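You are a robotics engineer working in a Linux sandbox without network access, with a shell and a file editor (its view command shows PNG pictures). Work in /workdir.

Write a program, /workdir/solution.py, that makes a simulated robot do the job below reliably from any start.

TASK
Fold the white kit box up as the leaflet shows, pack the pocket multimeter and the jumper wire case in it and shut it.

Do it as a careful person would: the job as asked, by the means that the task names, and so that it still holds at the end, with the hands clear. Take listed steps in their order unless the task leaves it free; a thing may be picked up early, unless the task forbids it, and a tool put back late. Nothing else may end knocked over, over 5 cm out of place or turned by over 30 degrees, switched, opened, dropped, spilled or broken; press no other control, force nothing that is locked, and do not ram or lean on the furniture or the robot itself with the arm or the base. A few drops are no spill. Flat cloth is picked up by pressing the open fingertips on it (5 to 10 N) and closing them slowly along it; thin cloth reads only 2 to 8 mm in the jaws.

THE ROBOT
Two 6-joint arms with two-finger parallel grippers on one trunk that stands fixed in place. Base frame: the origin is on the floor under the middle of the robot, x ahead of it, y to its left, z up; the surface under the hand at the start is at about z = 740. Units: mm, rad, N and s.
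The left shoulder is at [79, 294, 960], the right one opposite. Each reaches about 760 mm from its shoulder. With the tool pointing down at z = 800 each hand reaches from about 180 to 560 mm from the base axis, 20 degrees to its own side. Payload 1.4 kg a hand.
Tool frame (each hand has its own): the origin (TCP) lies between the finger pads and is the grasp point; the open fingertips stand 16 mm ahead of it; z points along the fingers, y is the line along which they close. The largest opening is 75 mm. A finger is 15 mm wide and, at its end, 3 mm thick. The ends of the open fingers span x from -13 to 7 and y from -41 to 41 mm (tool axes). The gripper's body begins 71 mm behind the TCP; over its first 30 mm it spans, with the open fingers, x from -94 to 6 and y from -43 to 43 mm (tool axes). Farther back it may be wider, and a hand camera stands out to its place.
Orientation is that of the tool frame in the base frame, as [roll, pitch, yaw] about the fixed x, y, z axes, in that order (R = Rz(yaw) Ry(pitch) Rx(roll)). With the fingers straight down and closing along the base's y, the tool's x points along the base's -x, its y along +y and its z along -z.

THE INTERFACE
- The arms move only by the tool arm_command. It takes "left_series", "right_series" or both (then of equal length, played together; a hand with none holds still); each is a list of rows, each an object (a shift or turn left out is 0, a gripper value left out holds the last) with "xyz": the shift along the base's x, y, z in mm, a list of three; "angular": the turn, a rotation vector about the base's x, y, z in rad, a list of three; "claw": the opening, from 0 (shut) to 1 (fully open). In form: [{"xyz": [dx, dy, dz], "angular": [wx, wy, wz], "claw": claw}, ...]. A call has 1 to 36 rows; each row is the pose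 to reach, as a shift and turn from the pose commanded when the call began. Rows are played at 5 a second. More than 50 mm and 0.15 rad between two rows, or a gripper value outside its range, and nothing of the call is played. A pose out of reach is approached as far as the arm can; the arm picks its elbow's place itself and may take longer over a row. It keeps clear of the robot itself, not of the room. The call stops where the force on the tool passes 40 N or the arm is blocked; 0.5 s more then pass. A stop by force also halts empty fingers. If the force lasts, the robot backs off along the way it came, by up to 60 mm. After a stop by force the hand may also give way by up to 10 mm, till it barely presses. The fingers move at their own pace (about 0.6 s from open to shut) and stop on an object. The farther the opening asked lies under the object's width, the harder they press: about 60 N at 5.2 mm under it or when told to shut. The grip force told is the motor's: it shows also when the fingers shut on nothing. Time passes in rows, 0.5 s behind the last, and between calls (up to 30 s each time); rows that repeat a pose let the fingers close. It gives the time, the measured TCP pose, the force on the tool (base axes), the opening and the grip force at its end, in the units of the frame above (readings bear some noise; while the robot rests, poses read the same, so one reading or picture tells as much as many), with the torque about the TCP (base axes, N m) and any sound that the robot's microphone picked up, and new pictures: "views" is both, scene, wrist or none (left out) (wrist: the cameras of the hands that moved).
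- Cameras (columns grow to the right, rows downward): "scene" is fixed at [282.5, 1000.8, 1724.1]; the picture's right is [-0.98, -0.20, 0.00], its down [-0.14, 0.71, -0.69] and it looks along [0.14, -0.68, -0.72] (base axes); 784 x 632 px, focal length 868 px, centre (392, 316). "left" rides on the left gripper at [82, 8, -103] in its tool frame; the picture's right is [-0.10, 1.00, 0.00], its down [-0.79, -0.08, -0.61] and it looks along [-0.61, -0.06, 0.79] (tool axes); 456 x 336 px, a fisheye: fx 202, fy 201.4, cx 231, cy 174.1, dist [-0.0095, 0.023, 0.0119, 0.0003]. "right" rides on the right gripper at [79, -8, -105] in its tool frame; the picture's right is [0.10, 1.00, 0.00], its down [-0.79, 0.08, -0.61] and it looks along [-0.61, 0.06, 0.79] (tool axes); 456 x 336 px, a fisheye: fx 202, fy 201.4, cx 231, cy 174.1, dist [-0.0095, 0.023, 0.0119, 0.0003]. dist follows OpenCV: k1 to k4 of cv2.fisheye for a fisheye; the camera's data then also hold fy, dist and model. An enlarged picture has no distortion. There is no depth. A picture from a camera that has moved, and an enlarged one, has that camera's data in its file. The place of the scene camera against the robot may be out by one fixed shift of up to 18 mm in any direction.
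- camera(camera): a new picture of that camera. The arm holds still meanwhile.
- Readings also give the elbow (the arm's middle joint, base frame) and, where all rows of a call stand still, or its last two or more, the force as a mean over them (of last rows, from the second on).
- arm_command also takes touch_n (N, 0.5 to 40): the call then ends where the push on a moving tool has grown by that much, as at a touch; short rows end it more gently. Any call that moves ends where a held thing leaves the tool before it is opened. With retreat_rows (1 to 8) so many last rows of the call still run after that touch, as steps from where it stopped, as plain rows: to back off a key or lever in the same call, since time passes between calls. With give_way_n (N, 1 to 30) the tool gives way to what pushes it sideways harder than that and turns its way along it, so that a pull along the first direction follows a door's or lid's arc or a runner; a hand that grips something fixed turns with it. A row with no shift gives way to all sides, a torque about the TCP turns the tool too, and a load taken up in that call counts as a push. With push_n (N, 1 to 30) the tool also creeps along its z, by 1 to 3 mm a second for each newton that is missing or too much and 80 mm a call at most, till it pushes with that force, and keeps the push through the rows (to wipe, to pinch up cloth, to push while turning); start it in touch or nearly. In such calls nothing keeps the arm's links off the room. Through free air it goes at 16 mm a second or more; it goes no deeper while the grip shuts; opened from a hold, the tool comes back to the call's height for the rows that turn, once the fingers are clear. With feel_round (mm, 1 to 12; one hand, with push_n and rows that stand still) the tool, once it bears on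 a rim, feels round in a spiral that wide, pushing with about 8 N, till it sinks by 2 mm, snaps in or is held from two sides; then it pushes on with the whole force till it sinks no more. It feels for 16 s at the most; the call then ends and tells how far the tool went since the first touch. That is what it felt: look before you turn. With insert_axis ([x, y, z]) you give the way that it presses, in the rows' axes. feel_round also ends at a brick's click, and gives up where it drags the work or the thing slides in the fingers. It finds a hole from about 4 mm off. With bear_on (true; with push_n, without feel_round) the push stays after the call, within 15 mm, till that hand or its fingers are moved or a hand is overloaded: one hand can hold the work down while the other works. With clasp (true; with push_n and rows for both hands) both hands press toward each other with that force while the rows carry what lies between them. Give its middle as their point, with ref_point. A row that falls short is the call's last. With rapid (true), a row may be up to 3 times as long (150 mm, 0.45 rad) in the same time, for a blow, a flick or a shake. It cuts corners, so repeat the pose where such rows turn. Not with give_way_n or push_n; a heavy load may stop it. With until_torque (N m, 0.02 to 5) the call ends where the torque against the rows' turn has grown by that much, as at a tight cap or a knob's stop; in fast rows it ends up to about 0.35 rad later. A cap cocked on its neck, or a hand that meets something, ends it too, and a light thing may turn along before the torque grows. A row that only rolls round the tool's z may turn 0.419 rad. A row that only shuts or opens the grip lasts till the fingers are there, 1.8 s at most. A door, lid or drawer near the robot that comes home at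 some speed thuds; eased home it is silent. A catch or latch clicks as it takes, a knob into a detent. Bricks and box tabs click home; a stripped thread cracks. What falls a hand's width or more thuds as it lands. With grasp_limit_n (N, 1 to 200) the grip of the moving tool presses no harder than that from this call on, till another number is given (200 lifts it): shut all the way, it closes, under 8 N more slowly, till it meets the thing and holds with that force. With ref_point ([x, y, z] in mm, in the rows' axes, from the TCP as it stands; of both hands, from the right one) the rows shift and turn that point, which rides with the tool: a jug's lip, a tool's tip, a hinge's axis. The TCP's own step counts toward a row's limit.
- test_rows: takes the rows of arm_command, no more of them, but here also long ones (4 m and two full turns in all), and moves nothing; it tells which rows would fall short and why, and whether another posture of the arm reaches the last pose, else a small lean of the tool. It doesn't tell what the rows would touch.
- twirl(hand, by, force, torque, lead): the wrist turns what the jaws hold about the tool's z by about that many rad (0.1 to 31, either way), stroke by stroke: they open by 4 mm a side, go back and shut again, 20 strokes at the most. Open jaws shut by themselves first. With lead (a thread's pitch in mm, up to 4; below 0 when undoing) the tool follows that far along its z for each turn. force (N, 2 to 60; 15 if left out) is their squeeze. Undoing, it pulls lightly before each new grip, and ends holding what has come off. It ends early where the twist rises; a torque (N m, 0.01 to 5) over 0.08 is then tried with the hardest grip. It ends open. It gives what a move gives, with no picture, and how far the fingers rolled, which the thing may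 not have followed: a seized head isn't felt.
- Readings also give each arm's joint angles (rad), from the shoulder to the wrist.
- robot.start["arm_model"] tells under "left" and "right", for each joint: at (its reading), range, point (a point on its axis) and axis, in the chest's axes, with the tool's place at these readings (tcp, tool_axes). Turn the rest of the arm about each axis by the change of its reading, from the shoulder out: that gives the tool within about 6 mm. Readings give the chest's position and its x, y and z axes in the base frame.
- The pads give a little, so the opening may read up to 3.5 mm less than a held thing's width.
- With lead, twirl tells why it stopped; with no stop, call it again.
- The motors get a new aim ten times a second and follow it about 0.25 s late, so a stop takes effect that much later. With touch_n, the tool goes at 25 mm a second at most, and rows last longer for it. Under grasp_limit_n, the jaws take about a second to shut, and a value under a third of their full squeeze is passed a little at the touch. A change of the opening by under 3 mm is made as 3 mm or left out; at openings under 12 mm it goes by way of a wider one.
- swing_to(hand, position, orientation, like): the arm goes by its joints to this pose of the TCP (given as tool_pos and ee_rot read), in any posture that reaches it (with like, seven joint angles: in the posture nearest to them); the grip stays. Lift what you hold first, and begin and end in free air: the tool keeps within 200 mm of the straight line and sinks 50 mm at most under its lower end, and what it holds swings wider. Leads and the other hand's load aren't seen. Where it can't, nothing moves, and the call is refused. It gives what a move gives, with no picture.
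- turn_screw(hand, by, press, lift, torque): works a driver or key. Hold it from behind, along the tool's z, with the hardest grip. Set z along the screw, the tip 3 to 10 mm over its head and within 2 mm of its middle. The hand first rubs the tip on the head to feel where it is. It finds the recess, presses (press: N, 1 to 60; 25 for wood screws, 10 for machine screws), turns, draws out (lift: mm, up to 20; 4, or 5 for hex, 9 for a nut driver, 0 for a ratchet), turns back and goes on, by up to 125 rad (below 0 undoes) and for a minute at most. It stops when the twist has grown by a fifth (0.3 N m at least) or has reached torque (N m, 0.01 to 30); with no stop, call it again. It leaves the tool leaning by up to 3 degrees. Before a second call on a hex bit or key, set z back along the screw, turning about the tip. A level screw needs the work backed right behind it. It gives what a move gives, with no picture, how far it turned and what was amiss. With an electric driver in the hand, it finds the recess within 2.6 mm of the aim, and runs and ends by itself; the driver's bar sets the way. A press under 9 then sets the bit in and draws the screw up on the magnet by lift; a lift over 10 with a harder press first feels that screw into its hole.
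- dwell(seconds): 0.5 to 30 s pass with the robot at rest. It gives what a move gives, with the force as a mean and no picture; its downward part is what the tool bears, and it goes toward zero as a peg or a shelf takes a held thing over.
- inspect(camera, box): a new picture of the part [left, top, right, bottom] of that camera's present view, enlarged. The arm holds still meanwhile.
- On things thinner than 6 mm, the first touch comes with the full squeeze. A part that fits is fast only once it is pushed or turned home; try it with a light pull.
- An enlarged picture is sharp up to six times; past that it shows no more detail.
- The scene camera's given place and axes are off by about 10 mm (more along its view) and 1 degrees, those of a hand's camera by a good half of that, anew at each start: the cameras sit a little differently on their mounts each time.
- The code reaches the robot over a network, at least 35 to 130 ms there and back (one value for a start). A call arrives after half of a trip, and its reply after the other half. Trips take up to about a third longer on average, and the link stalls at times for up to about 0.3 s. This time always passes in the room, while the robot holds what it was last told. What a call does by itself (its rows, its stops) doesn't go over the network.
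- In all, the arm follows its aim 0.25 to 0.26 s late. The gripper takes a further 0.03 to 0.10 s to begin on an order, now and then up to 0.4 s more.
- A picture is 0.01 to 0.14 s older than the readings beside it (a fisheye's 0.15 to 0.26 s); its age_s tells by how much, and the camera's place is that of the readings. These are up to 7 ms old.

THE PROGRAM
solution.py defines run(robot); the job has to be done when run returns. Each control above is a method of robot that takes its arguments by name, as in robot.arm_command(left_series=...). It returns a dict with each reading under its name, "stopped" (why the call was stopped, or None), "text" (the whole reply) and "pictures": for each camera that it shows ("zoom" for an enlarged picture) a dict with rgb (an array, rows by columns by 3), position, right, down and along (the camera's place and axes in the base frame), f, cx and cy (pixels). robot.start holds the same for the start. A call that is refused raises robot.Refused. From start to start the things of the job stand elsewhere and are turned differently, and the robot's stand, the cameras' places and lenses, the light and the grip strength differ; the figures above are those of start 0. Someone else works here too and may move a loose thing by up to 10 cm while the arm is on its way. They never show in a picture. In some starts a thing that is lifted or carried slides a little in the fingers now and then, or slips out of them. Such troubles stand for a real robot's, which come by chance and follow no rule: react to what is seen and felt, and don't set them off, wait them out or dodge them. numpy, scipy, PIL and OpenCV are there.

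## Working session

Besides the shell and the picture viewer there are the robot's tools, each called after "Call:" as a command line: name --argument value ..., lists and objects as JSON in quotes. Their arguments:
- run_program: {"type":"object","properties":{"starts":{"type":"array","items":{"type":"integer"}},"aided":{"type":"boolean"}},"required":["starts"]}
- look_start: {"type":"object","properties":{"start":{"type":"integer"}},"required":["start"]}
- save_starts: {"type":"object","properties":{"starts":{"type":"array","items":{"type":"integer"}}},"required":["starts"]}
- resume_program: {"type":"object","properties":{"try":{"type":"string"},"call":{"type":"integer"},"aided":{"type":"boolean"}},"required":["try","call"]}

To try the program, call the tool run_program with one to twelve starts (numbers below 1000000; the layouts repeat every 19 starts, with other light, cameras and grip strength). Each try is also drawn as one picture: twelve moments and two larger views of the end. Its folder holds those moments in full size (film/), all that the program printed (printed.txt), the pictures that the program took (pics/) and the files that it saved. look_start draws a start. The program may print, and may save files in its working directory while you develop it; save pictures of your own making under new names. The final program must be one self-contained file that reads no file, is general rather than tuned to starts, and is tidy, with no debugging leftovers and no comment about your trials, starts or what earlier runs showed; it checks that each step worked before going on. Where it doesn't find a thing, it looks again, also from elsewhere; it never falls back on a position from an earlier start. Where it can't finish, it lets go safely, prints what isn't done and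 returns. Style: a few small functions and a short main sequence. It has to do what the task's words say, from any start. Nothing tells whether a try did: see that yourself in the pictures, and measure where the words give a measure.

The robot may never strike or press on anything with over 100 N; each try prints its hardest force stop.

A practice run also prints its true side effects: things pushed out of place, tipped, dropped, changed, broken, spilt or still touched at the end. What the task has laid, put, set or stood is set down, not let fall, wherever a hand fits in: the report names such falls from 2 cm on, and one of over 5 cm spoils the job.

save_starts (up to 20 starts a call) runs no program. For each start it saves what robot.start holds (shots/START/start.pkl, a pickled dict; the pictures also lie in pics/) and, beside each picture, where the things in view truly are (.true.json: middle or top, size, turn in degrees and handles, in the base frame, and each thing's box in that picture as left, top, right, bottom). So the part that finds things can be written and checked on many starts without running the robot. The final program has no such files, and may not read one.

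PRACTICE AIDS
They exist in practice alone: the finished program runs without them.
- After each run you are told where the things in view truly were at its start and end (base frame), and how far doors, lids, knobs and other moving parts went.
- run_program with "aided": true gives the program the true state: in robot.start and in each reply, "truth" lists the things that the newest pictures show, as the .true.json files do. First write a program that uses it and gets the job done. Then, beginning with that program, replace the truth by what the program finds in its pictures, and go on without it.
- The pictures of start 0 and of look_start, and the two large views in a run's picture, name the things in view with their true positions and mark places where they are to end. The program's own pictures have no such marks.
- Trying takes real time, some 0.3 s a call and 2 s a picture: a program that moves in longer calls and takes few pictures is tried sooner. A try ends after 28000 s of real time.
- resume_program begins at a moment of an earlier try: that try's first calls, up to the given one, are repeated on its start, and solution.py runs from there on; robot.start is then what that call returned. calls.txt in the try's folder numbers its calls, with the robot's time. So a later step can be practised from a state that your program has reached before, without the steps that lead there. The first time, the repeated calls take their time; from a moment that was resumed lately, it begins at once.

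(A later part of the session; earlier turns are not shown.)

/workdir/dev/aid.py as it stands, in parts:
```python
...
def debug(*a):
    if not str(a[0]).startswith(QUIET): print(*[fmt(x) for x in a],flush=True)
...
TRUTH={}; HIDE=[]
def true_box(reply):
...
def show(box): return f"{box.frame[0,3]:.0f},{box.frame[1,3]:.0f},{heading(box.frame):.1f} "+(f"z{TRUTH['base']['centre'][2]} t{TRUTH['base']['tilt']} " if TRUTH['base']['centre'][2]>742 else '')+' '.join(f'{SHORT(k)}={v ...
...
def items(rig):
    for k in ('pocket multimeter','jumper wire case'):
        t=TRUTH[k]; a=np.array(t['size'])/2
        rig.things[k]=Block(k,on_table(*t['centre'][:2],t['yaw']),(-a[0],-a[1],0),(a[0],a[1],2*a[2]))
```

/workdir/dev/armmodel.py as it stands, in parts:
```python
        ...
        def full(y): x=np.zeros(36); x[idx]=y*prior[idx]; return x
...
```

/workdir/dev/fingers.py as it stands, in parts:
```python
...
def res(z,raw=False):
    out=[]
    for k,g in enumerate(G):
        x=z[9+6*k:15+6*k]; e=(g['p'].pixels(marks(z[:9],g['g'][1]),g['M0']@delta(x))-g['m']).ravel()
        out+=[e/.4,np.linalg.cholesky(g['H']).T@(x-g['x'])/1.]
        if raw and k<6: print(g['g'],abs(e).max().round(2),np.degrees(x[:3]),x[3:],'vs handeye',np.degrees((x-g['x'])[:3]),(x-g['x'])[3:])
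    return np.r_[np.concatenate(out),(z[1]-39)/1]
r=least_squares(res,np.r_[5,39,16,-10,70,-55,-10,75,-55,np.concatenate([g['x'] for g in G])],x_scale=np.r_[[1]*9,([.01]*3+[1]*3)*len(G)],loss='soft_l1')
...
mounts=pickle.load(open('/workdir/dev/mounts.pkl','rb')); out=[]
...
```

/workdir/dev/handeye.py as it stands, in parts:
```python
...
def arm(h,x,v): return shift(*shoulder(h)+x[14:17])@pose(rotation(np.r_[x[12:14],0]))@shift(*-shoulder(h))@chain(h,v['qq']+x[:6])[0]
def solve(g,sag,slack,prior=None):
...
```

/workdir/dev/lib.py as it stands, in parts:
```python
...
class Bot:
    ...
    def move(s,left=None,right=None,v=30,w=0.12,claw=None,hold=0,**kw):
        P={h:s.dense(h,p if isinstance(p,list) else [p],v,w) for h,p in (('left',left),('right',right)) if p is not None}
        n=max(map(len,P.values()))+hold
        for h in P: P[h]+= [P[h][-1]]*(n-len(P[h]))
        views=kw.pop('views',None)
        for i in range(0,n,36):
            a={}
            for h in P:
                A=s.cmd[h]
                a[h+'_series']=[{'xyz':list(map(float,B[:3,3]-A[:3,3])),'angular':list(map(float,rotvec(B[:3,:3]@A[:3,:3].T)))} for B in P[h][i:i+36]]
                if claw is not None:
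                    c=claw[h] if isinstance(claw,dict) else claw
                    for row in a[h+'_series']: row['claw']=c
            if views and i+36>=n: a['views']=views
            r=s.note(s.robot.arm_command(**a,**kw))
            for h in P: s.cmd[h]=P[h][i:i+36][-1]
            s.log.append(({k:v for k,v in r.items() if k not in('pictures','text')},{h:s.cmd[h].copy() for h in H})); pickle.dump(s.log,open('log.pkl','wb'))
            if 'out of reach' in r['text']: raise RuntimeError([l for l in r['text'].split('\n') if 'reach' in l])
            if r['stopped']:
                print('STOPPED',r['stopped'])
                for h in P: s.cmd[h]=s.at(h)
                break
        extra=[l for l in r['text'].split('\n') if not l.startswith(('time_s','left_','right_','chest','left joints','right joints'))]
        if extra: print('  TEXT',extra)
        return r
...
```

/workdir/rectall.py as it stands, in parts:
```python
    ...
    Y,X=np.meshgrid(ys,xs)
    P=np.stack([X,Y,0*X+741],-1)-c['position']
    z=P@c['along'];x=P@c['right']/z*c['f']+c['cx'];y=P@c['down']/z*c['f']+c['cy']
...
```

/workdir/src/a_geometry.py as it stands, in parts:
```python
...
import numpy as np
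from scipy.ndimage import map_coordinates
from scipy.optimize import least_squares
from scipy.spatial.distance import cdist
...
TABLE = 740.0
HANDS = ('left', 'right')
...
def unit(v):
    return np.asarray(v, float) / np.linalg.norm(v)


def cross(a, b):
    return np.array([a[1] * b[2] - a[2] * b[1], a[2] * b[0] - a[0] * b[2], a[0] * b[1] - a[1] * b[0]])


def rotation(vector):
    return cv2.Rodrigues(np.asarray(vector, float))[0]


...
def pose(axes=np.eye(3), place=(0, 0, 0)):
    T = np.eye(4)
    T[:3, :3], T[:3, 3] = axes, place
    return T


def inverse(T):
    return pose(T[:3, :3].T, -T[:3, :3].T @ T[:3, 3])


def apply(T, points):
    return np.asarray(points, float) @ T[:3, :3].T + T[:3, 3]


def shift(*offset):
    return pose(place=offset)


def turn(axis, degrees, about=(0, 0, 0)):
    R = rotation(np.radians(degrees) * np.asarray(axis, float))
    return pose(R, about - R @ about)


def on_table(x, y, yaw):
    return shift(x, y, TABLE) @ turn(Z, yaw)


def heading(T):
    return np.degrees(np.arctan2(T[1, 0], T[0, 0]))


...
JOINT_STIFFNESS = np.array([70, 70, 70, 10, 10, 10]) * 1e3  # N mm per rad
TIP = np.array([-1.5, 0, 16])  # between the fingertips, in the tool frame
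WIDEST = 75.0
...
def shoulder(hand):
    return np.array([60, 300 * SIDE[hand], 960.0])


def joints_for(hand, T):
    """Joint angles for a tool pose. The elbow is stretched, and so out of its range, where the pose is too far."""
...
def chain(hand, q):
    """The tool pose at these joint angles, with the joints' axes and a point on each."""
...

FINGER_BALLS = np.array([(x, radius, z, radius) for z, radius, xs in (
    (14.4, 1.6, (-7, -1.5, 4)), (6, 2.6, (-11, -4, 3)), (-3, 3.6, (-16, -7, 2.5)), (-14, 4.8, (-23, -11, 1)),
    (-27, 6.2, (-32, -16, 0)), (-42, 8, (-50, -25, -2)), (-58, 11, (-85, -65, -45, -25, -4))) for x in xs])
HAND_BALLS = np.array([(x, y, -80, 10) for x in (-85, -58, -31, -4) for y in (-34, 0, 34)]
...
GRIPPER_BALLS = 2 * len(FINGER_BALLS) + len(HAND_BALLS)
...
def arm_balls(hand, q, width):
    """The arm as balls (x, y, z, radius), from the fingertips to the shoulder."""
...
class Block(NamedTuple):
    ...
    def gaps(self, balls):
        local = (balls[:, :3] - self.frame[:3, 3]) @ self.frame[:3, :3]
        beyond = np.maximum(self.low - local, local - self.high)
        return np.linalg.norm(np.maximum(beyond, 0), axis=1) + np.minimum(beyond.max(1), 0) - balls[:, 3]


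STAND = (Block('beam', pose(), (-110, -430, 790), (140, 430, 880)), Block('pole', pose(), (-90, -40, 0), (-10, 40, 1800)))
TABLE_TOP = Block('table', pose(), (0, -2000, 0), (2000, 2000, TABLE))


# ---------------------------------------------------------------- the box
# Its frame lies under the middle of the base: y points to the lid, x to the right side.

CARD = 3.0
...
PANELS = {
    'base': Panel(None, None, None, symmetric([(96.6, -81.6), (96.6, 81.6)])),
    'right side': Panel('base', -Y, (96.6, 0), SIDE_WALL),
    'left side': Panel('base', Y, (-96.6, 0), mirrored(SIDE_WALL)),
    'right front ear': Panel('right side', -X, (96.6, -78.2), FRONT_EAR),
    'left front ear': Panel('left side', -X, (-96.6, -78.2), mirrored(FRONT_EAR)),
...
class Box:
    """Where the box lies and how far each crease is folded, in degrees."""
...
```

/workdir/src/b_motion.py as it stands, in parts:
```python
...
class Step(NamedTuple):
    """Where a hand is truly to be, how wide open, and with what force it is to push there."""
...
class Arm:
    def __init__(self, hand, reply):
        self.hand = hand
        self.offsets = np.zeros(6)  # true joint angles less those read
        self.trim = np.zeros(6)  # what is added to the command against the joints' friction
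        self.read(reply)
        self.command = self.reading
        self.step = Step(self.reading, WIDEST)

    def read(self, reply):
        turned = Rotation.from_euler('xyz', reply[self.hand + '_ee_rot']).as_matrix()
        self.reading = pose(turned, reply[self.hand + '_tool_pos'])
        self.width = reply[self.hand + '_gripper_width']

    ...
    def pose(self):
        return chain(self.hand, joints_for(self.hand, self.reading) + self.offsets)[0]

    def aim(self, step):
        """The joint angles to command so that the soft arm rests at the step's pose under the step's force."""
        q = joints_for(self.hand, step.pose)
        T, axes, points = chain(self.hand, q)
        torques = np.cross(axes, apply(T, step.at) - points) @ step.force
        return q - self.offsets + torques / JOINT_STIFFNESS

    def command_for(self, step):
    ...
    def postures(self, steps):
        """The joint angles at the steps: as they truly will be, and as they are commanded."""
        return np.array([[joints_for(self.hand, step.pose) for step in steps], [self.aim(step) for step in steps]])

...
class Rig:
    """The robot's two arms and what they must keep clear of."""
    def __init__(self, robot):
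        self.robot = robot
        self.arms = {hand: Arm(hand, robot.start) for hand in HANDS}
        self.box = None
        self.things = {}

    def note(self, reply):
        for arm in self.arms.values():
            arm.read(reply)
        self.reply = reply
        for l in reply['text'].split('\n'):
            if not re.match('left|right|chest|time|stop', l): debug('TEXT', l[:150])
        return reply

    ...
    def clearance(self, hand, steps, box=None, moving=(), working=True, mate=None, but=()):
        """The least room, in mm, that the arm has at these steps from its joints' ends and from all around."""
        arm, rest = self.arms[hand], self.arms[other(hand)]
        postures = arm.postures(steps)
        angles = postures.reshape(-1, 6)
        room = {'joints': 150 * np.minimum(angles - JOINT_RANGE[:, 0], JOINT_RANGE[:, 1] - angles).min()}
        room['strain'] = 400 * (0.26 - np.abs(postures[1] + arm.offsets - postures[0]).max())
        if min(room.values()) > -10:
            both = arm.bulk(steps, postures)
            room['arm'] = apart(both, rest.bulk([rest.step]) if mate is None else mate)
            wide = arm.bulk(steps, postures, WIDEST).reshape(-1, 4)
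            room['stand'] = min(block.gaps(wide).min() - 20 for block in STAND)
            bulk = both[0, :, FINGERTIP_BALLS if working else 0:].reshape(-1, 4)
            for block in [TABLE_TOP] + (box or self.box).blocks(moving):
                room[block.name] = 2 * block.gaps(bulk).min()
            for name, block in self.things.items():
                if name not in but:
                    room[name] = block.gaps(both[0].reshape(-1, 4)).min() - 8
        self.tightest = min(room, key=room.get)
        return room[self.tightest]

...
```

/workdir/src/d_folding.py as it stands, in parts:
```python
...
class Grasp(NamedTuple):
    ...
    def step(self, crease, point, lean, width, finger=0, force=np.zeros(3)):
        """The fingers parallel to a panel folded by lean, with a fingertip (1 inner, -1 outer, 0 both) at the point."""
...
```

```bash
cd /workdir && sed -i 's|(z\[1\]-39)/1\]|(z[1]-39.5)/.05]|' dev/fingers.py && python dev/fingers.py | tail -4 && cat > src/c_vision.py <<'E'


# ---------------------------------------------------------------- seeing

class Picture:
    """What a hand's fisheye camera shows. Its frame is where the camera is taken to be."""

    def __init__(self, rig, hand):
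        data = rig.robot.camera(camera=hand)['pictures'][hand]
        self.hand, self.readings = hand, {h: (arm.reading, arm.width) for h, arm in rig.arms.items()}
        self.rgb = cv2.GaussianBlur(data['rgb'].astype('f4'), (0, 0), 0.6)
        self.table_level = np.median(np.r_[self.rgb[greenness(*self.rgb.T).T > 0.9, 1], 90])
        self.focal, self.centre = np.array([data['f'], data['fy']]), np.array([data['cx'], data['cy']]) - 0.5
        self.distortion = np.r_[data['dist'][::-1], 1]
        axes = Rotation.from_matrix(np.array([data['right'], data['down'], data['along']]).T).as_matrix()
        self.frame = pose(axes, data['position'])
        self.mount = inverse(rig.arms[hand].reading) @ self.frame

    def place(self, rig, errors=None):
        """Work out where the camera was, and what of the arms stood in its view."""
        balls = []
        for hand, (reading, width) in self.readings.items():
            T = true_pose(hand, reading, errors if hand == self.hand and errors is not None else rig.belief.errors(hand))
            balls.append(arm_balls(hand, joints_for(hand, T), width))
            if hand == self.hand:
                self.frame = T @ rig.arms[hand].mount
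                balls[-1] = balls[-1][:GRIPPER_BALLS - 4]
        self.eye, self.balls = self.frame[:3, 3], np.vstack(balls) + (0, 0, 0, 3)
        return self

    def pixels(self, points, frame=None):
        local = apply(inverse(self.frame if frame is None else frame), points)
        radius = np.hypot(local[..., :1], local[..., 1:2]) + 1e-9
        angle = np.minimum(np.arctan2(radius, local[..., 2:]), 1.5)
        return self.centre + self.focal * local[..., :2] / radius * angle * np.polyval(self.distortion, angle ** 2)

    def within(self, pixels):
        return (np.abs(pixels - (228, 168)) < (226, 166)).all(-1) & (np.linalg.norm(pixels - self.centre, axis=-1) < 222)

    def shows(self, points):
        far, centres = np.linalg.norm(points - self.eye, axis=-1, keepdims=True), self.balls[:, :3] - self.eye
        depth = (points - self.eye) / far @ centres.T
        hidden = ((centres ** 2).sum(1) - depth ** 2 < self.balls[:, 3] ** 2) & (depth > 0) & (depth < far)
        return self.within(self.pixels(points)) & ~hidden.any(-1)

    def colours(self, pixels):
        """Red, green and blue at these pixels."""
        return np.moveaxis(cv2.remap(self.rgb, pixels.astype('f4'), None, cv2.INTER_LINEAR), -1, 0) * self.within(pixels)

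    def whiteness(self, red, green, blue):
        return (1 - greenness(red, green, blue)) * (red > 0.6 * self.table_level)


def greenness(red, green, blue):
    """1 on the table, 0 on anything grey, white or blue."""
    return np.clip(((green - red) / (green + red + 1) - 0.03) / 0.08, 0, 1) * (blue < 1.15 * green)


FINGER_MARKS = np.array([(4.4, -39.5, 14.6), (6.9, -60.9, -62.8), (4.4, 39.5, 14.6), (3.1, 62.3, -69.4)])  # left hand


def mounting(pictures):
    """How a camera sits on its hand, from where the open fingers' tips and outer corners show.

    The fingers are what stays dark in all the pictures."""
    first = pictures[0]
    light = np.max([p.rgb[..., 1] + 3 * np.maximum(p.rgb[..., 1] - p.rgb[..., 0], 0) for p in pictures], 0)
    light = cv2.resize(light, None, fx=4, fy=4)
    finger, around = np.percentile(light[560:1200, 320:1520], (15, 75))
    parts = cv2.connectedComponents(np.uint8(light < 0.6 * finger + 0.4 * around))[1]
    dark = (np.argwhere(parts[:1160] == parts[-1, 920])[:, ::-1] - 1.5) / 4
    marks = FINGER_MARKS if first.hand == 'left' else FINGER_MARKS[[2, 3, 0, 1]] * (1, -1, 1)
    seen = []
    for side, way in ((-1, (0, -1)), (-1, (-1, 0)), (1, (0, -1)), (1, (1, 0))):
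        half = dark[side * (dark[:, 0] - first.centre[0]) > 0]
        seen.append(half[half @ way > (half @ way).max() - 1.5].mean(0))

    def mount(x):
        return first.mount @ pose(rotation(0.008 * x[:3]), 7 * x[3:])

    fit = least_squares(lambda x: np.r_[(first.pixels(marks, mount(x)) - seen).ravel() / 0.4, x], np.zeros(6))
    debug(' mount', first.hand, fit.cost, fit.x)
    return mount(fit.x) if fit.cost < 25 else None


def drawn_blank():
    """The flat blank at two cells a mm: each cell holds the number of its panel, from 1, or 0."""
    sheet = np.zeros((1100, 700), np.uint8)
    for number, panel in enumerate(PANELS.values(), 1):
        cv2.fillPoly(sheet, [np.int32((panel.outline + SHEET_CORNER) * 32)], number, shift=4)
    return sheet


def blank_edges(spacing=5):
    """Points along the panels' outlines, on both faces: the panel's number, the point, the way along and the way out."""
    edges = []
    for number, panel in enumerate(PANELS.values()):
        sense = np.sign(cv2.contourArea(np.float32(panel.outline), True))
        for a, b in zip(np.array(panel.outline), np.roll(panel.outline, -1, 0)):
            length, along = np.linalg.norm(b - a), np.r_[unit(b - a), 0]
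            for distance in np.arange((length / 2 - 2) % spacing + 2, length - 2, spacing):
                edges += [(number, np.r_[a, z] + distance * along, along, sense * cross(along, Z)) for z in (0, CARD)]
    return map(np.array, zip(*edges))


SHEET_CORNER = np.array([175, 210])
SHEET = drawn_blank()
EDGE_PANELS, EDGE_POINTS, EDGE_WAYS, EDGE_NORMALS = blank_edges()


def covered(box, eye, points):
    """Whether the box lies on the lines of sight from the eye through these points."""
    hit = np.zeros(points.shape[:-1], bool)
    for number, frame in enumerate(box.frames.values(), 1):
        start, ways = apply(inverse(frame), eye), (points - eye) @ frame[:3, :3]
        for height in (0, CARD / 2, CARD):
            far = (height - start[2]) / (ways[..., 2] + 1e-9)
            cells = 2 * (start[:2] + far[..., None] * ways[..., :2] + SHEET_CORNER) + 0.5
            cells = np.clip(cells, 0, (699, 1099)).astype(int)
            hit |= (SHEET[cells[..., 1], cells[..., 0]] == number) & (far > 0)
    return hit


def edge_points(box, edges=slice(None), beside=0):
    frames = np.array(list(box.frames.values()))[EDGE_PANELS[edges]]
    return np.einsum('nij,nj->ni', frames[:, :3, :3], (EDGE_POINTS + beside)[edges]) + frames[:, :3, 3]


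def outline(box, picture):
    """The edge points on the box's outline in a picture, with their pixels and the outward normals there."""
    points, eye = edge_points(box), picture.eye
    faces = (EDGE_POINTS - CARD / 2) * Z
    ways, *sides = (edge_points(box, beside=v) - points for v in (EDGE_WAYS, EDGE_NORMALS, faces))
    outward = np.cross(points - eye, ways)
    square = np.linalg.norm(outward, axis=1) > 0.3 * np.linalg.norm(points - eye, axis=1)
    signs = [np.sign((side * outward).sum(1)) for side in sides]
    outward *= (signs[0] / np.linalg.norm(outward, axis=1))[:, None]
    edges = np.flatnonzero(square & (signs[0] == signs[1]))
    around = points[edges] + np.array([0.7, 2.5, 4])[:, None, None] * outward[edges]
    edges = edges[~covered(box, eye, around).any(0) & picture.shows(around[1])]
    pixels = picture.pixels(points[edges])
    normals = (picture.pixels((points + ways)[edges]) - pixels) @ [[0, -1], [1, 0]]
    normals *= np.sign(((picture.pixels((points + outward)[edges]) - pixels) * normals).sum(1, keepdims=True))
    return edges, pixels, normals / np.linalg.norm(normals, axis=1, keepdims=True)


def card_edges(picture, pixels, normals, reach):
    """How far out along each normal the card gives way to the table, in pixels, and whether it does within reach."""
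    places = np.arange(-reach.max() - 4, reach.max() + 4, 0.5)
    colours = picture.colours(pixels[:, None] + places[:, None] * normals[:, None])
    inside, outside = (cv2.blur(kind(*colours).astype('f4'), (4, 1)) for kind in (picture.whiteness, greenness))
    likely = (np.roll(inside, 3, 1) * np.roll(outside, -4, 1) > 0.5) & (np.abs(places) <= reach[:, None])
    fall = np.roll(colours[0], 1, 1) - np.roll(colours[0], -1, 1)
    rows, best = np.arange(len(fall)), np.argmax(fall * likely / (1 + (places / reach[:, None]) ** 2), 1)
    before, peak, after = (np.roll(fall, -k, 1)[rows, best] for k in (-1, 0, 1))
    fine = np.clip((before - after) / np.minimum(before - 2 * peak + after, -1e-6) / 4, -0.5, 0.5)
    return places[best] + fine, likely[rows, best] & (peak > 4)


def fit_outline(rig, picture):
    """Correct the belief by the box's outline in a picture. Returns whether the outline was found."""
    belief, hand = rig.belief, picture.hand
    prior = np.r_[belief.mean, np.zeros(6)]
    spread = block_diag(belief.spread, np.diag(JOINT_SLACK ** 2))
    nudges = np.diag(np.sqrt(np.diag(spread)) / 1000)

    def scene(x):
        errors = x[ARM_PART[hand]] + np.r_[x[-6:], np.zeros(5)]
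        return believed_box(x), true_pose(hand, picture.readings[hand][0], errors) @ rig.arms[hand].mount, errors

    x = prior
    for doubt in (3, 3, 2, 1, 0.5, 0.2, 0, 0):
        box, _, errors = scene(x)
        edges, pixels, normals = outline(box, picture.place(rig, errors))
        if len(edges) < 20:
            return False
        slopes = np.array([((picture.pixels(edge_points(box, edges), frame) - pixels) * normals).sum(1) / nudge.sum()
                           for nudge in nudges for box, frame, _ in [scene(x + nudge)]]).T
        reach = np.clip(doubt * np.sqrt((slopes @ spread * slopes).sum(1)), 2.5, 36)
        offsets, found = card_edges(picture, pixels, normals, reach)
        change = np.zeros(len(x))
        for scale in (2, 1, 0.5, 0.25, 0.2):
            weighted = slopes.T * found / (1 + ((offsets - slopes @ change) / (scale * reach)) ** 2)
            certainty = np.linalg.inv(spread) + weighted @ slopes
            change = np.linalg.solve(certainty, weighted @ offsets + np.linalg.solve(spread, prior - x))
        x = x + change
    fitting = found & (np.abs(offsets - slopes @ change) < 1)
    surprise = np.sqrt((x - prior) @ np.linalg.solve(spread, x - prior))
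    picture.report = f'{fitting.sum()}/{len(edges)} s{surprise:.1f}'; picture.marks = pixels, fitting
    if fitting.mean() < 0.5 or surprise > 8:
        return False
    belief.mean, belief.spread = x[:-6], np.linalg.inv(certainty)[:-6, :-6]
    picture.errors = scene(x)[2]
    return True


CELL = 3
TABLE_CELLS = np.dstack([*np.mgrid[60:900:CELL, -560:720:CELL], np.full((280, 427), TABLE)])


def table_view(picture):
    """The colours at the table's cells; black where the picture does not show them."""
    shown = cv2.resize(np.uint8(picture.shows(TABLE_CELLS[::4, ::4])), TABLE_CELLS.shape[1::-1]) > 0
    return picture.colours(picture.pixels(TABLE_CELLS)) * shown


def search(pictures, evidence, covers, guess, yaws, size, rim=4):
    """Where on the table a thing's outline matches the evidence best, as x, y and yaw, and how well, up to 1.

    The evidence is 1 for the thing and -1 for the table; covers(frame, eye, points) tells what the thing hides."""
    reach = np.arange(-(size // CELL), size // CELL + 1) * CELL
    points = np.dstack([*np.meshgrid(reach + guess[0], reach + guess[1], indexing='ij'), np.full(2 * reach.shape, TABLE)])
    ring, best = np.ones((2 * rim + 1,) * 2, np.uint8), (-1, None)
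    for yaw in yaws:
        score = seen = whole = 0
        for picture, signs in zip(pictures, evidence):
            mask = np.uint8(covers(on_table(*guess[:2], yaw), picture.eye, points))
            pattern = 2.0 * mask - cv2.erode(mask, ring) - cv2.dilate(mask, ring)
            score, seen = (total + cv2.filter2D(a, -1, b, borderType=cv2.BORDER_CONSTANT)
                           for total, a, b in ((score, signs, pattern), (seen, np.abs(signs), np.abs(pattern))))
            whole = max(whole, np.abs(pattern).sum())
        match = score / (seen + whole / 2)
        cell = np.unravel_index(match.argmax(), match.shape)
        best = max(best, (match[cell], (*TABLE_CELLS[cell][:2], yaw)))
    return best[1], best[0]
E
python - <<'E'
s=open('/workdir/src/a_geometry.py').read()
s=s.replace("from scipy.ndimage import map_coordinates\n","from scipy.linalg import block_diag\n")
s=s.replace('''

FINGER_BALLS =''','''

def footing(hand, errors):
    """How an arm's foot is displaced. Its errors are six joint angles, a shift and two tilts."""
    return shift(*shoulder(hand) + errors[6:9]) @ pose(rotation([*errors[9:], 0])) @ shift(*-shoulder(hand))


def true_pose(hand, reading, errors):
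    return footing(hand, errors) @ chain(hand, joints_for(hand, reading) + errors[:6])[0]


FINGER_BALLS =''')
s+='''

# ---------------------------------------------------------------- what is believed

ARM_ERRORS = np.r_[np.radians([0, 0.5, 0.4, 0, 0, 0]), 0, 0, -4, np.radians([0, -1.1])]
ARM_DOUBTS = np.r_[np.radians([0.4, 0.6, 0.6, 2.5, 1.5, 3]), 10, 2.5, 3, np.radians([0.25, 0.4])]
JOINT_SLACK = np.radians([0.12, 0.12, 0.12, 0.3, 0.3, 0.3])  # what differs from one posture to the next
ARM_PART, PLACE_PART = {'left': slice(0, 11), 'right': slice(11, 22)}, [22, 23, 24]
CREASE_PART = {name: 25 + k for k, name in enumerate(list(PANELS)[1:])}


def believed_box(values):
    return Box(on_table(*values[PLACE_PART]), {name: values[k] for name, k in CREASE_PART.items()})


class Belief:
    """The arms' errors, the box's place and the creases' angles, as a mean and its covariance."""

    def __init__(self):
        self.mean = np.r_[ARM_ERRORS, ARM_ERRORS, np.zeros(17)]
        self.spread = np.diag(np.r_[ARM_DOUBTS, ARM_DOUBTS, np.full(17, 0.2)] ** 2)
        self.spread[9, 9] += 1e-9

    def errors(self, hand):
        return self.mean[ARM_PART[hand]]

    def reset(self, parts, values, doubts):
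        self.mean[parts] = values
        self.spread[parts, :] = self.spread[:, parts] = 0
        self.spread[parts, parts] = np.square(doubts)

    def loosen(self, parts, doubts):
        self.spread[parts, parts] += np.square(doubts)
'''
s=s.replace("        self.spread[9, 9] += 1e-9\n","")
open('/workdir/src/a_geometry.py','w').write(s)
s=open('/workdir/src/b_motion.py').read()
s=s.replace("        self.offsets = np.zeros(6)  # true joint angles less those read\n","        self.errors = ARM_ERRORS\n        self.mount = None  # the camera's frame in the tool's\n")
s=s.replace("        self.step = Step(self.reading, WIDEST)","        self.step = Step(self.pose, WIDEST)")
s=s.replace("        return chain(self.hand, joints_for(self.hand, self.reading) + self.offsets)[0]","        return true_pose(self.hand, self.reading, self.errors)")
s=s.replace('''    def aim(self, step):
        """The joint angles to command so that the soft arm rests at the step's pose under the step's force."""
        q = joints_for(self.hand, step.pose)
        T, axes, points = chain(self.hand, q)
        torques = np.cross(axes, apply(T, step.at) - points) @ step.force
        return q - self.offsets + torques / JOINT_STIFFNESS
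''','''    def strain(self, step):
        """How far the soft joints give under the step's force."""
        if not step.force.any():
            return np.zeros(6)
        T, axes, points = chain(self.hand, joints_for(self.hand, step.pose))
        return np.cross(axes, apply(T, step.at) - points) @ step.force / JOINT_STIFFNESS

    def aim(self, step):
        """The joint angles to command so that the arm truly rests at the step's pose under the step's force."""
        q = joints_for(self.hand, inverse(footing(self.hand, self.errors)) @ step.pose)
        return q - self.errors[:6] + self.strain(step)
''')
s=s.replace("np.abs(postures[1] + arm.offsets - postures[0]).max()","np.abs([arm.strain(step) for step in steps]).max()")
s=s.replace("        self.box = None\n        self.things = {}\n","""        self.belief = Belief()
        self.box = believed_box(self.belief.mean)
        self.things = {}
""")
open('/workdir/src/b_motion.py','w').write(s)
E
cat > dev/replay.py <<'E'
exec(open('/workdir/dev/aid.py').read())
import time,sys
class Replay:
    def __init__(s,D): s.start=D[0]['reply']
    def camera(s,camera): return dict(pictures={camera:s.d['pic']})
def load(n):
    D=pickle.load(open(f'/workdir/runs/076_start{n}/data.pkl','rb')); TRUTH.clear(); box=true_box(dict(truth=[t for d in D for t in d['truth']]))
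    rig=Rig(Replay(D)); P={h:[] for h in HANDS}
    for d in D[1:]:
        rig.robot.d=d; rig.note({**d['reply'],'text':'time'}); P[d['cam']].append(Picture(rig,d['cam']))
    return rig,box,P
E
cat > dev/t.py <<'E'
exec(open('/workdir/dev/replay.py').read())
M=pickle.load(open('/workdir/dev/mounts.pkl','rb'))
for n in range(10):
    rig,box,P=load(n); t=time.time(); out=[]
    for h in HANDS:
        m=rig.arms[h].mount=mounting(P[h][:5]); out.append(None if m is None else apply(inverse(m)@M[n,h],apply(inverse(M[n,h]),TIP))-apply(inverse(M[n,h]),TIP))
    pics=[p.place(rig) for p in P['left'][:1]+P['left'][2:3]]
    ev=[np.float32(p.whiteness(*c)-greenness(*c)) for p in pics for c in [table_view(p)]]
    g,sc=search(pics,ev,lambda f,e,pts:covered(Box(f),e,pts),(380,100),range(-45,46,5),340,6); t1=time.time()-t
    rig.belief.reset(PLACE_PART,g,(25,25,5)); rep=[]
    for p in P['left'][:5]+P['right'][2:5]+P['right'][:2]:
        ok=fit_outline(rig,p); rep.append(('' if ok else 'X')+getattr(p,'report',''))
    print(n,*out,np.array(g)-np.r_[box.frame[:2,3],heading(box.frame)],round(sc,2),rig.belief.mean[22:25]-np.r_[box.frame[:2,3],heading(box.frame)],round(t1,1),round(time.time()-t,1)); print('   ',*rep)
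E
python dev/t.py
```

```text
[  4.41  39.51  14.03   6.51  61.02 -63.01   2.78  62.48 -69.59] [0.23 0.05 0.36 0.98 0.93 0.64 0.92 0.64 0.52]
[[ 0.02  0.12]
 [-0.3   0.11]
 [-0.75  0.07]]
0 [-0.   0.3 -0.2] [-0.1  0.2 -0.5] [-6.6  2.7  2.6] 0.58 [ 1.6 -0.9 -0.3] 2.7 4.8
    190/207 s1.3 132/136 s1.0 151/156 s0.7 115/141 s1.2 118/176 s1.5 175/198 s1.1 114/152 s1.0 134/137 s1.0 155/159 s0.8 94/95 s1.0
1 [0.  0.5 0.1] [-0.1  0.3 -0.4] [-1.7 -6.4 -2.8] 0.55 [-2.8 -1.3 -0.3] 2.8 4.8
    169/179 s0.9 133/136 s1.3 161/167 s1.0 111/172 s1.0 134/153 s0.6 145/149 s1.1 139/201 s0.9 130/138 s1.1 124/137 s0.9 53/55 s0.8
2 [ 0.1  0.7 -0. ] [ 0.   0.3 -0.2] [-10.4  -4.1   2.7] 0.53 [ 0.4  0.1 -0.3] 2.9 5.0
    187/188 s1.7 121/123 s0.9 140/141 s1.2 135/137 s1.9 178/183 s1.8 159/161 s1.5 118/155 s1.1 119/119 s0.6 129/134 s0.7 67/71 s1.0
3 [ 0.1  0.4 -0.1] [-0.   0.5 -0.2] [ -2.9 -15.2  -0.3] 0.63 [ 5.3 -0.1 -0. ] 2.7 4.7
    211/223 s1.0 254/262 s0.9 203/220 s0.8 89/91 s0.8 212/218 s1.5 199/216 s2.3 137/188 s0.9 128/135 s1.4 145/157 s1.1 118/126 s0.6
4 [ 0.   0.3 -0.4] [-0.1  0.4 -0.3] [26.3  4.3  3.3] 0.4 [-1.2  2.7  0.5] 2.7 4.7
    201/221 s1.2 222/228 s1.8 228/247 s1.7 134/142 s1.4 156/166 s1.1 228/248 s1.2 190/231 s0.7 194/210 s1.2 196/212 s1.2 171/173 s1.0
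5 [-0.   0.4 -0.2] [ 0.   0.2 -0.3] [3.8 6.8 2.4] 0.6 [-5.1  1.3 -0.2] 3.1 5.1
    175/225 s1.2 140/142 s1.3 159/168 s1.2 106/174 s1.2 115/153 s1.1 159/178 s2.4 111/190 s0.9 122/149 s0.8 139/162 s1.3 73/82 s1.2
6 [ 0.1  0.5 -0.1] [-0.1  0.3 -0.1] [10.  -5.7 -2. ] 0.44 [-10.3  -0.1   0. ] 2.9 4.9
    185/200 s1.6 108/108 s0.6 127/131 s1.1 101/124 s1.3 145/197 s1.0 125/131 s1.2 150/171 s1.3 80/81 s0.9 81/82 s0.5 21/24 s0.7
7 [-0.   0.4 -0.1] [-0.   0.2 -0.2] [-24.6   1.7  -3.3] 0.35 [ 7.2 -0.8 -0. ] 2.9 4.9
    150/156 s2.0 105/108 s1.5 123/125 s1.4 91/129 s1.7 113/174 s1.9 138/143 s1.0 118/170 s1.3 119/119 s0.6 122/128 s0.9 54/56 s0.7
8 [ 0.1  0.3 -0.2] [ 0.1  0.4 -0.2] [2.6 3.2 1.2] 0.51 [ 2.2 -3.   0. ] 2.7 4.8
    236/246 s1.0 194/200 s1.5 247/258 s0.8 139/143 s1.2 184/187 s1.1 228/245 s2.1 192/218 s1.0 186/197 s1.6 176/196 s1.5 119/130 s0.8
9 [ 0.1  0.2 -0.2] [-0.   0.5 -0.2] [ -5.8 -29.   -2. ] 0.52 [-2.8  2.8  0.2] 2.8 4.9
    226/236 s1.9 224/226 s1.3 224/230 s1.1 212/235 s1.6 112/114 s1.5 227/232 s2.4 167/177 s1.1 210/222 s1.2 237/247 s2.2 182/185 s0.6
```

```bash
cd /workdir && python - <<'E'
s=open('/workdir/src/c_vision.py').read()
s=s.replace("[(4.4, -39.5, 14.6), (6.9, -60.9, -62.8), (4.4, 39.5, 14.6), (3.1, 62.3, -69.4)]","[(4.5, -39.4, 13.9), (6.5, -61.0, -63.0), (4.5, 39.4, 13.9), (2.8, 62.5, -69.6)]")
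s+='''

def table_outline(pictures):
    """The corners of as much of the table top as has been seen."""
    green = np.uint8(sum(greenness(*table_view(picture)) > 0.9 for picture in pictures) > 0)
    parts, sizes = cv2.connectedComponentsWithStats(cv2.morphologyEx(green, cv2.MORPH_OPEN, np.ones((4, 4))))[1:3]
    return cv2.convexHull(np.float32(TABLE_CELLS[parts == 1 + sizes[1:, cv2.CC_STAT_AREA].argmax(), :2]))[:, 0]


def on_top(corners, points):
    """How far the points lie within the table's edges."""
    sides = np.roll(corners, -1, 0) - corners
    inward = sides[:, ::-1] * (-1, 1) / np.linalg.norm(sides, axis=1, keepdims=True)
    return (points[..., :2] @ inward.T - (corners * inward).sum(1)).min(-1)


def white_things(picture):
    colours = table_view(picture)
    return np.float32(picture.whiteness(*colours) - greenness(*colours))


def leaflet_at(frame, thickness=150):
    return Block('leaflet', frame @ turn(Y, 27), (0, -210, 0), (thickness, 210, 297))


def find_leaflet(rig, pictures):
    evidence = [white_things(p) * ~covered(rig.box, p.eye, TABLE_CELLS) for p in pictures]
    place = 620, 150, 0
    for turns in (range(-40, 41, 5), range(-6, 7, 2), range(-2, 3)):
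        place, match = search(pictures, evidence, lambda frame, eye, points: leaflet_at(frame, 3).covers(eye, points),
                              place, place[2] + np.array(turns), 300)
    debug(' leaflet', np.array(place), match)
    return leaflet_at(on_table(*place)) if match > 0.2 else None


ITEM_SIZES = {'pocket multimeter': (54, 108, 23), 'jumper wire case': (50, 115, 18)}


def item_at(name, frame):
    width, length, height = ITEM_SIZES[name]
    return Block(name, frame, (-width / 2, -length / 2, 0), (width / 2, length / 2, height))


def find_item(rig, name, pictures, guess=(450, -200, 0)):
    """The multimeter is told by its dark grey, the case by its blue."""
    evidence, table = [], on_top(rig.table, TABLE_CELLS) > -5
    for picture in pictures:
        red, green, blue = table_view(picture)
        bluish = (blue > 1.15 * green) & (blue > 1.4 * red)
        dark = (greenness(red, green, blue) < 0.5) & (red < 1.15 * picture.table_level) & ~bluish
        kind = bluish if name == 'jumper wire case' else dark
        evidence.append(np.float32(2 * kind - 1) * (green > 0) * table)
    place = guess
    for turns in (range(0, 180, 6), range(-6, 7, 2)):
        place, match = search(pictures, evidence, lambda frame, eye, points: item_at(name, frame).covers(eye, points),
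                              place, place[2] + np.array(turns), 110, rim=2)
    debug(' item', name, np.array(place), match)
    rig.match = match
    return item_at(name, on_table(*place)) if match > 0.2 else None
'''
open('/workdir/src/c_vision.py','w').write(s)
s=open('/workdir/src/a_geometry.py').read()
s=s.replace('''- balls[:, 3]


STAND''','''- balls[:, 3]

    def covers(self, eye, points):
        """Whether the block lies on the lines of sight from the eye through these points."""
        start, ways = apply(inverse(self.frame), eye), (points - eye) @ self.frame[:3, :3] + 1e-9
        a, b = (self.low - start) / ways, (self.high - start) / ways
        return np.maximum(np.minimum(a, b).max(-1), 0) < np.maximum(a, b).min(-1)


STAND''')
open('/workdir/src/a_geometry.py','w').write(s)
E
cat > dev/t.py <<'E'
exec(open('/workdir/dev/replay.py').read())
tiles=[]
def poly(im,P,c): cv2.polylines(im,[np.int32((np.array(P)[:,:2]-(60,-560))/CELL*16)[:,::-1].copy()],True,c,1,cv2.LINE_AA,4)
for n in range(10):
    rig,box,P=load(n); t=time.time(); out=[]
    for h in HANDS: rig.arms[h].mount=mounting(P[h][:5])
    rig.belief.reset(PLACE_PART,np.r_[box.frame[:2,3],heading(box.frame)],(25,25,5))
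    pics=P['left'][:5]+P['right'][2:5]+P['right'][:2]
    for p in pics: fit_outline(rig,p)
    for p in pics: fit_outline(rig,p); p.place(rig,p.errors)
    rig.box=believed_box(rig.belief.mean); t=time.time()
    far=P['left'][:3]+P['right'][:3]
    rig.table=table_outline(far); L=find_leaflet(rig,P['left'][:3]+P['right'][2:3]); t1=time.time()-t
    d=rig.box.frame[:2,3]-box.frame[:2,3]
    out=[rig.table[:,0].min()-d[0],rig.table[:,1].min(),L and np.r_[L.frame[:2,3]-d,heading(L.frame)]]
    views=[table_view(p) for p in far]; im=np.zeros_like(views[0])
    for v in views[::-1]: m=v.sum(0)>0; m&=(greenness(*im)<.5)|(im.sum(0)==0); im[:,m]=v[:,m]
    im=np.ascontiguousarray(im.transpose(1,2,0).astype('u1'))
    poly(im,rig.table,(255,255,0))
    if L: poly(im,apply(L.frame,[(0,-210,0),(0,210,0)]),(255,0,0))
    for k in ITEM_SIZES:
        b=find_item(rig,k,P['right'][:3]); T=TRUTH[k]
        out+=[round(rig.match,2),b and np.r_[b.frame[:2,3]-d-T['centre'][:2],(heading(b.frame)-T['yaw']+90)%180-90]]
        if b: poly(im,apply(b.frame,[(x*b.high[0],y*b.high[1],0) for x,y in ((1,1),(1,-1),(-1,-1),(-1,1))]),(255,0,255))
    print(n,*[fmt(o) for o in out],round(t1,1),round(time.time()-t,1)); tiles.append(im[::-1,::-1])
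cv2.imwrite('/workdir/m.png',np.vstack([np.hstack((tiles+[0*im]*2)[k:k+4]) for k in (0,4,8)])[...,::-1])
E
python dev/t.py
```

```text
0 189.6 -392.0 [612.6 253.9 -13. ] 0.4 [-148.4  156.9  -38. ] 0.4 [-1.4  1.9  0. ] 2.3 4.7
1 152.8 -494.0 [563.8 104.1  10. ] 0.4 [537.8 815.1 -76. ] 0.4 [373.8 761.1 -35. ] 2.4 4.9
2 148.7 -401.0 [559.7 256.   -6. ] 0.4 [601.7 630.  -40. ] 0.4 [440.7 621.   52. ] 2.7 5.2
3 291.5 -296.0 [693.5 225.8  -3. ] 0.5 [ 2.5 -0.2  2. ] 0.5 [ -92.5 -314.2  -67. ] 2.3 4.7
4 288.3 -449.0 [705.3 202.3  -5. ] 0.4 [ 5.3 -1.7  0. ] 0.3 [6.3 4.3 0. ] 2.4 5.0
5 191.6 -494.0 [602.6 152.8  -5. ] 0.5 [0.6 0.8 0. ] 0.4 [413.6 580.8  86. ] 2.4 5.0
6 152.1 -398.0 [554.1 190.    6. ] 0.5 [299.1 735.   -7. ] 0.5 [528.1 690.   87. ] 2.8 5.6
7 152.8 -443.0 [551.8 193.7  -4. ] 0.4 [600.8 772.7 -29. ] 0.4 [289.8 701.7 -11. ] 3.0 5.9
8 147.7 -407.0 [606.7 160.   -3. ] 0.4 [581.7 853.   84. ] 0.4 [308.7 725.  -62. ] 2.8 5.3
9 236.3 -443.0 [692.3 135.6   7. ] 0.4 [ 3.3 -3.4  1. ] 0.5 [-201.7 -302.4    8. ] 2.5 5.0
```

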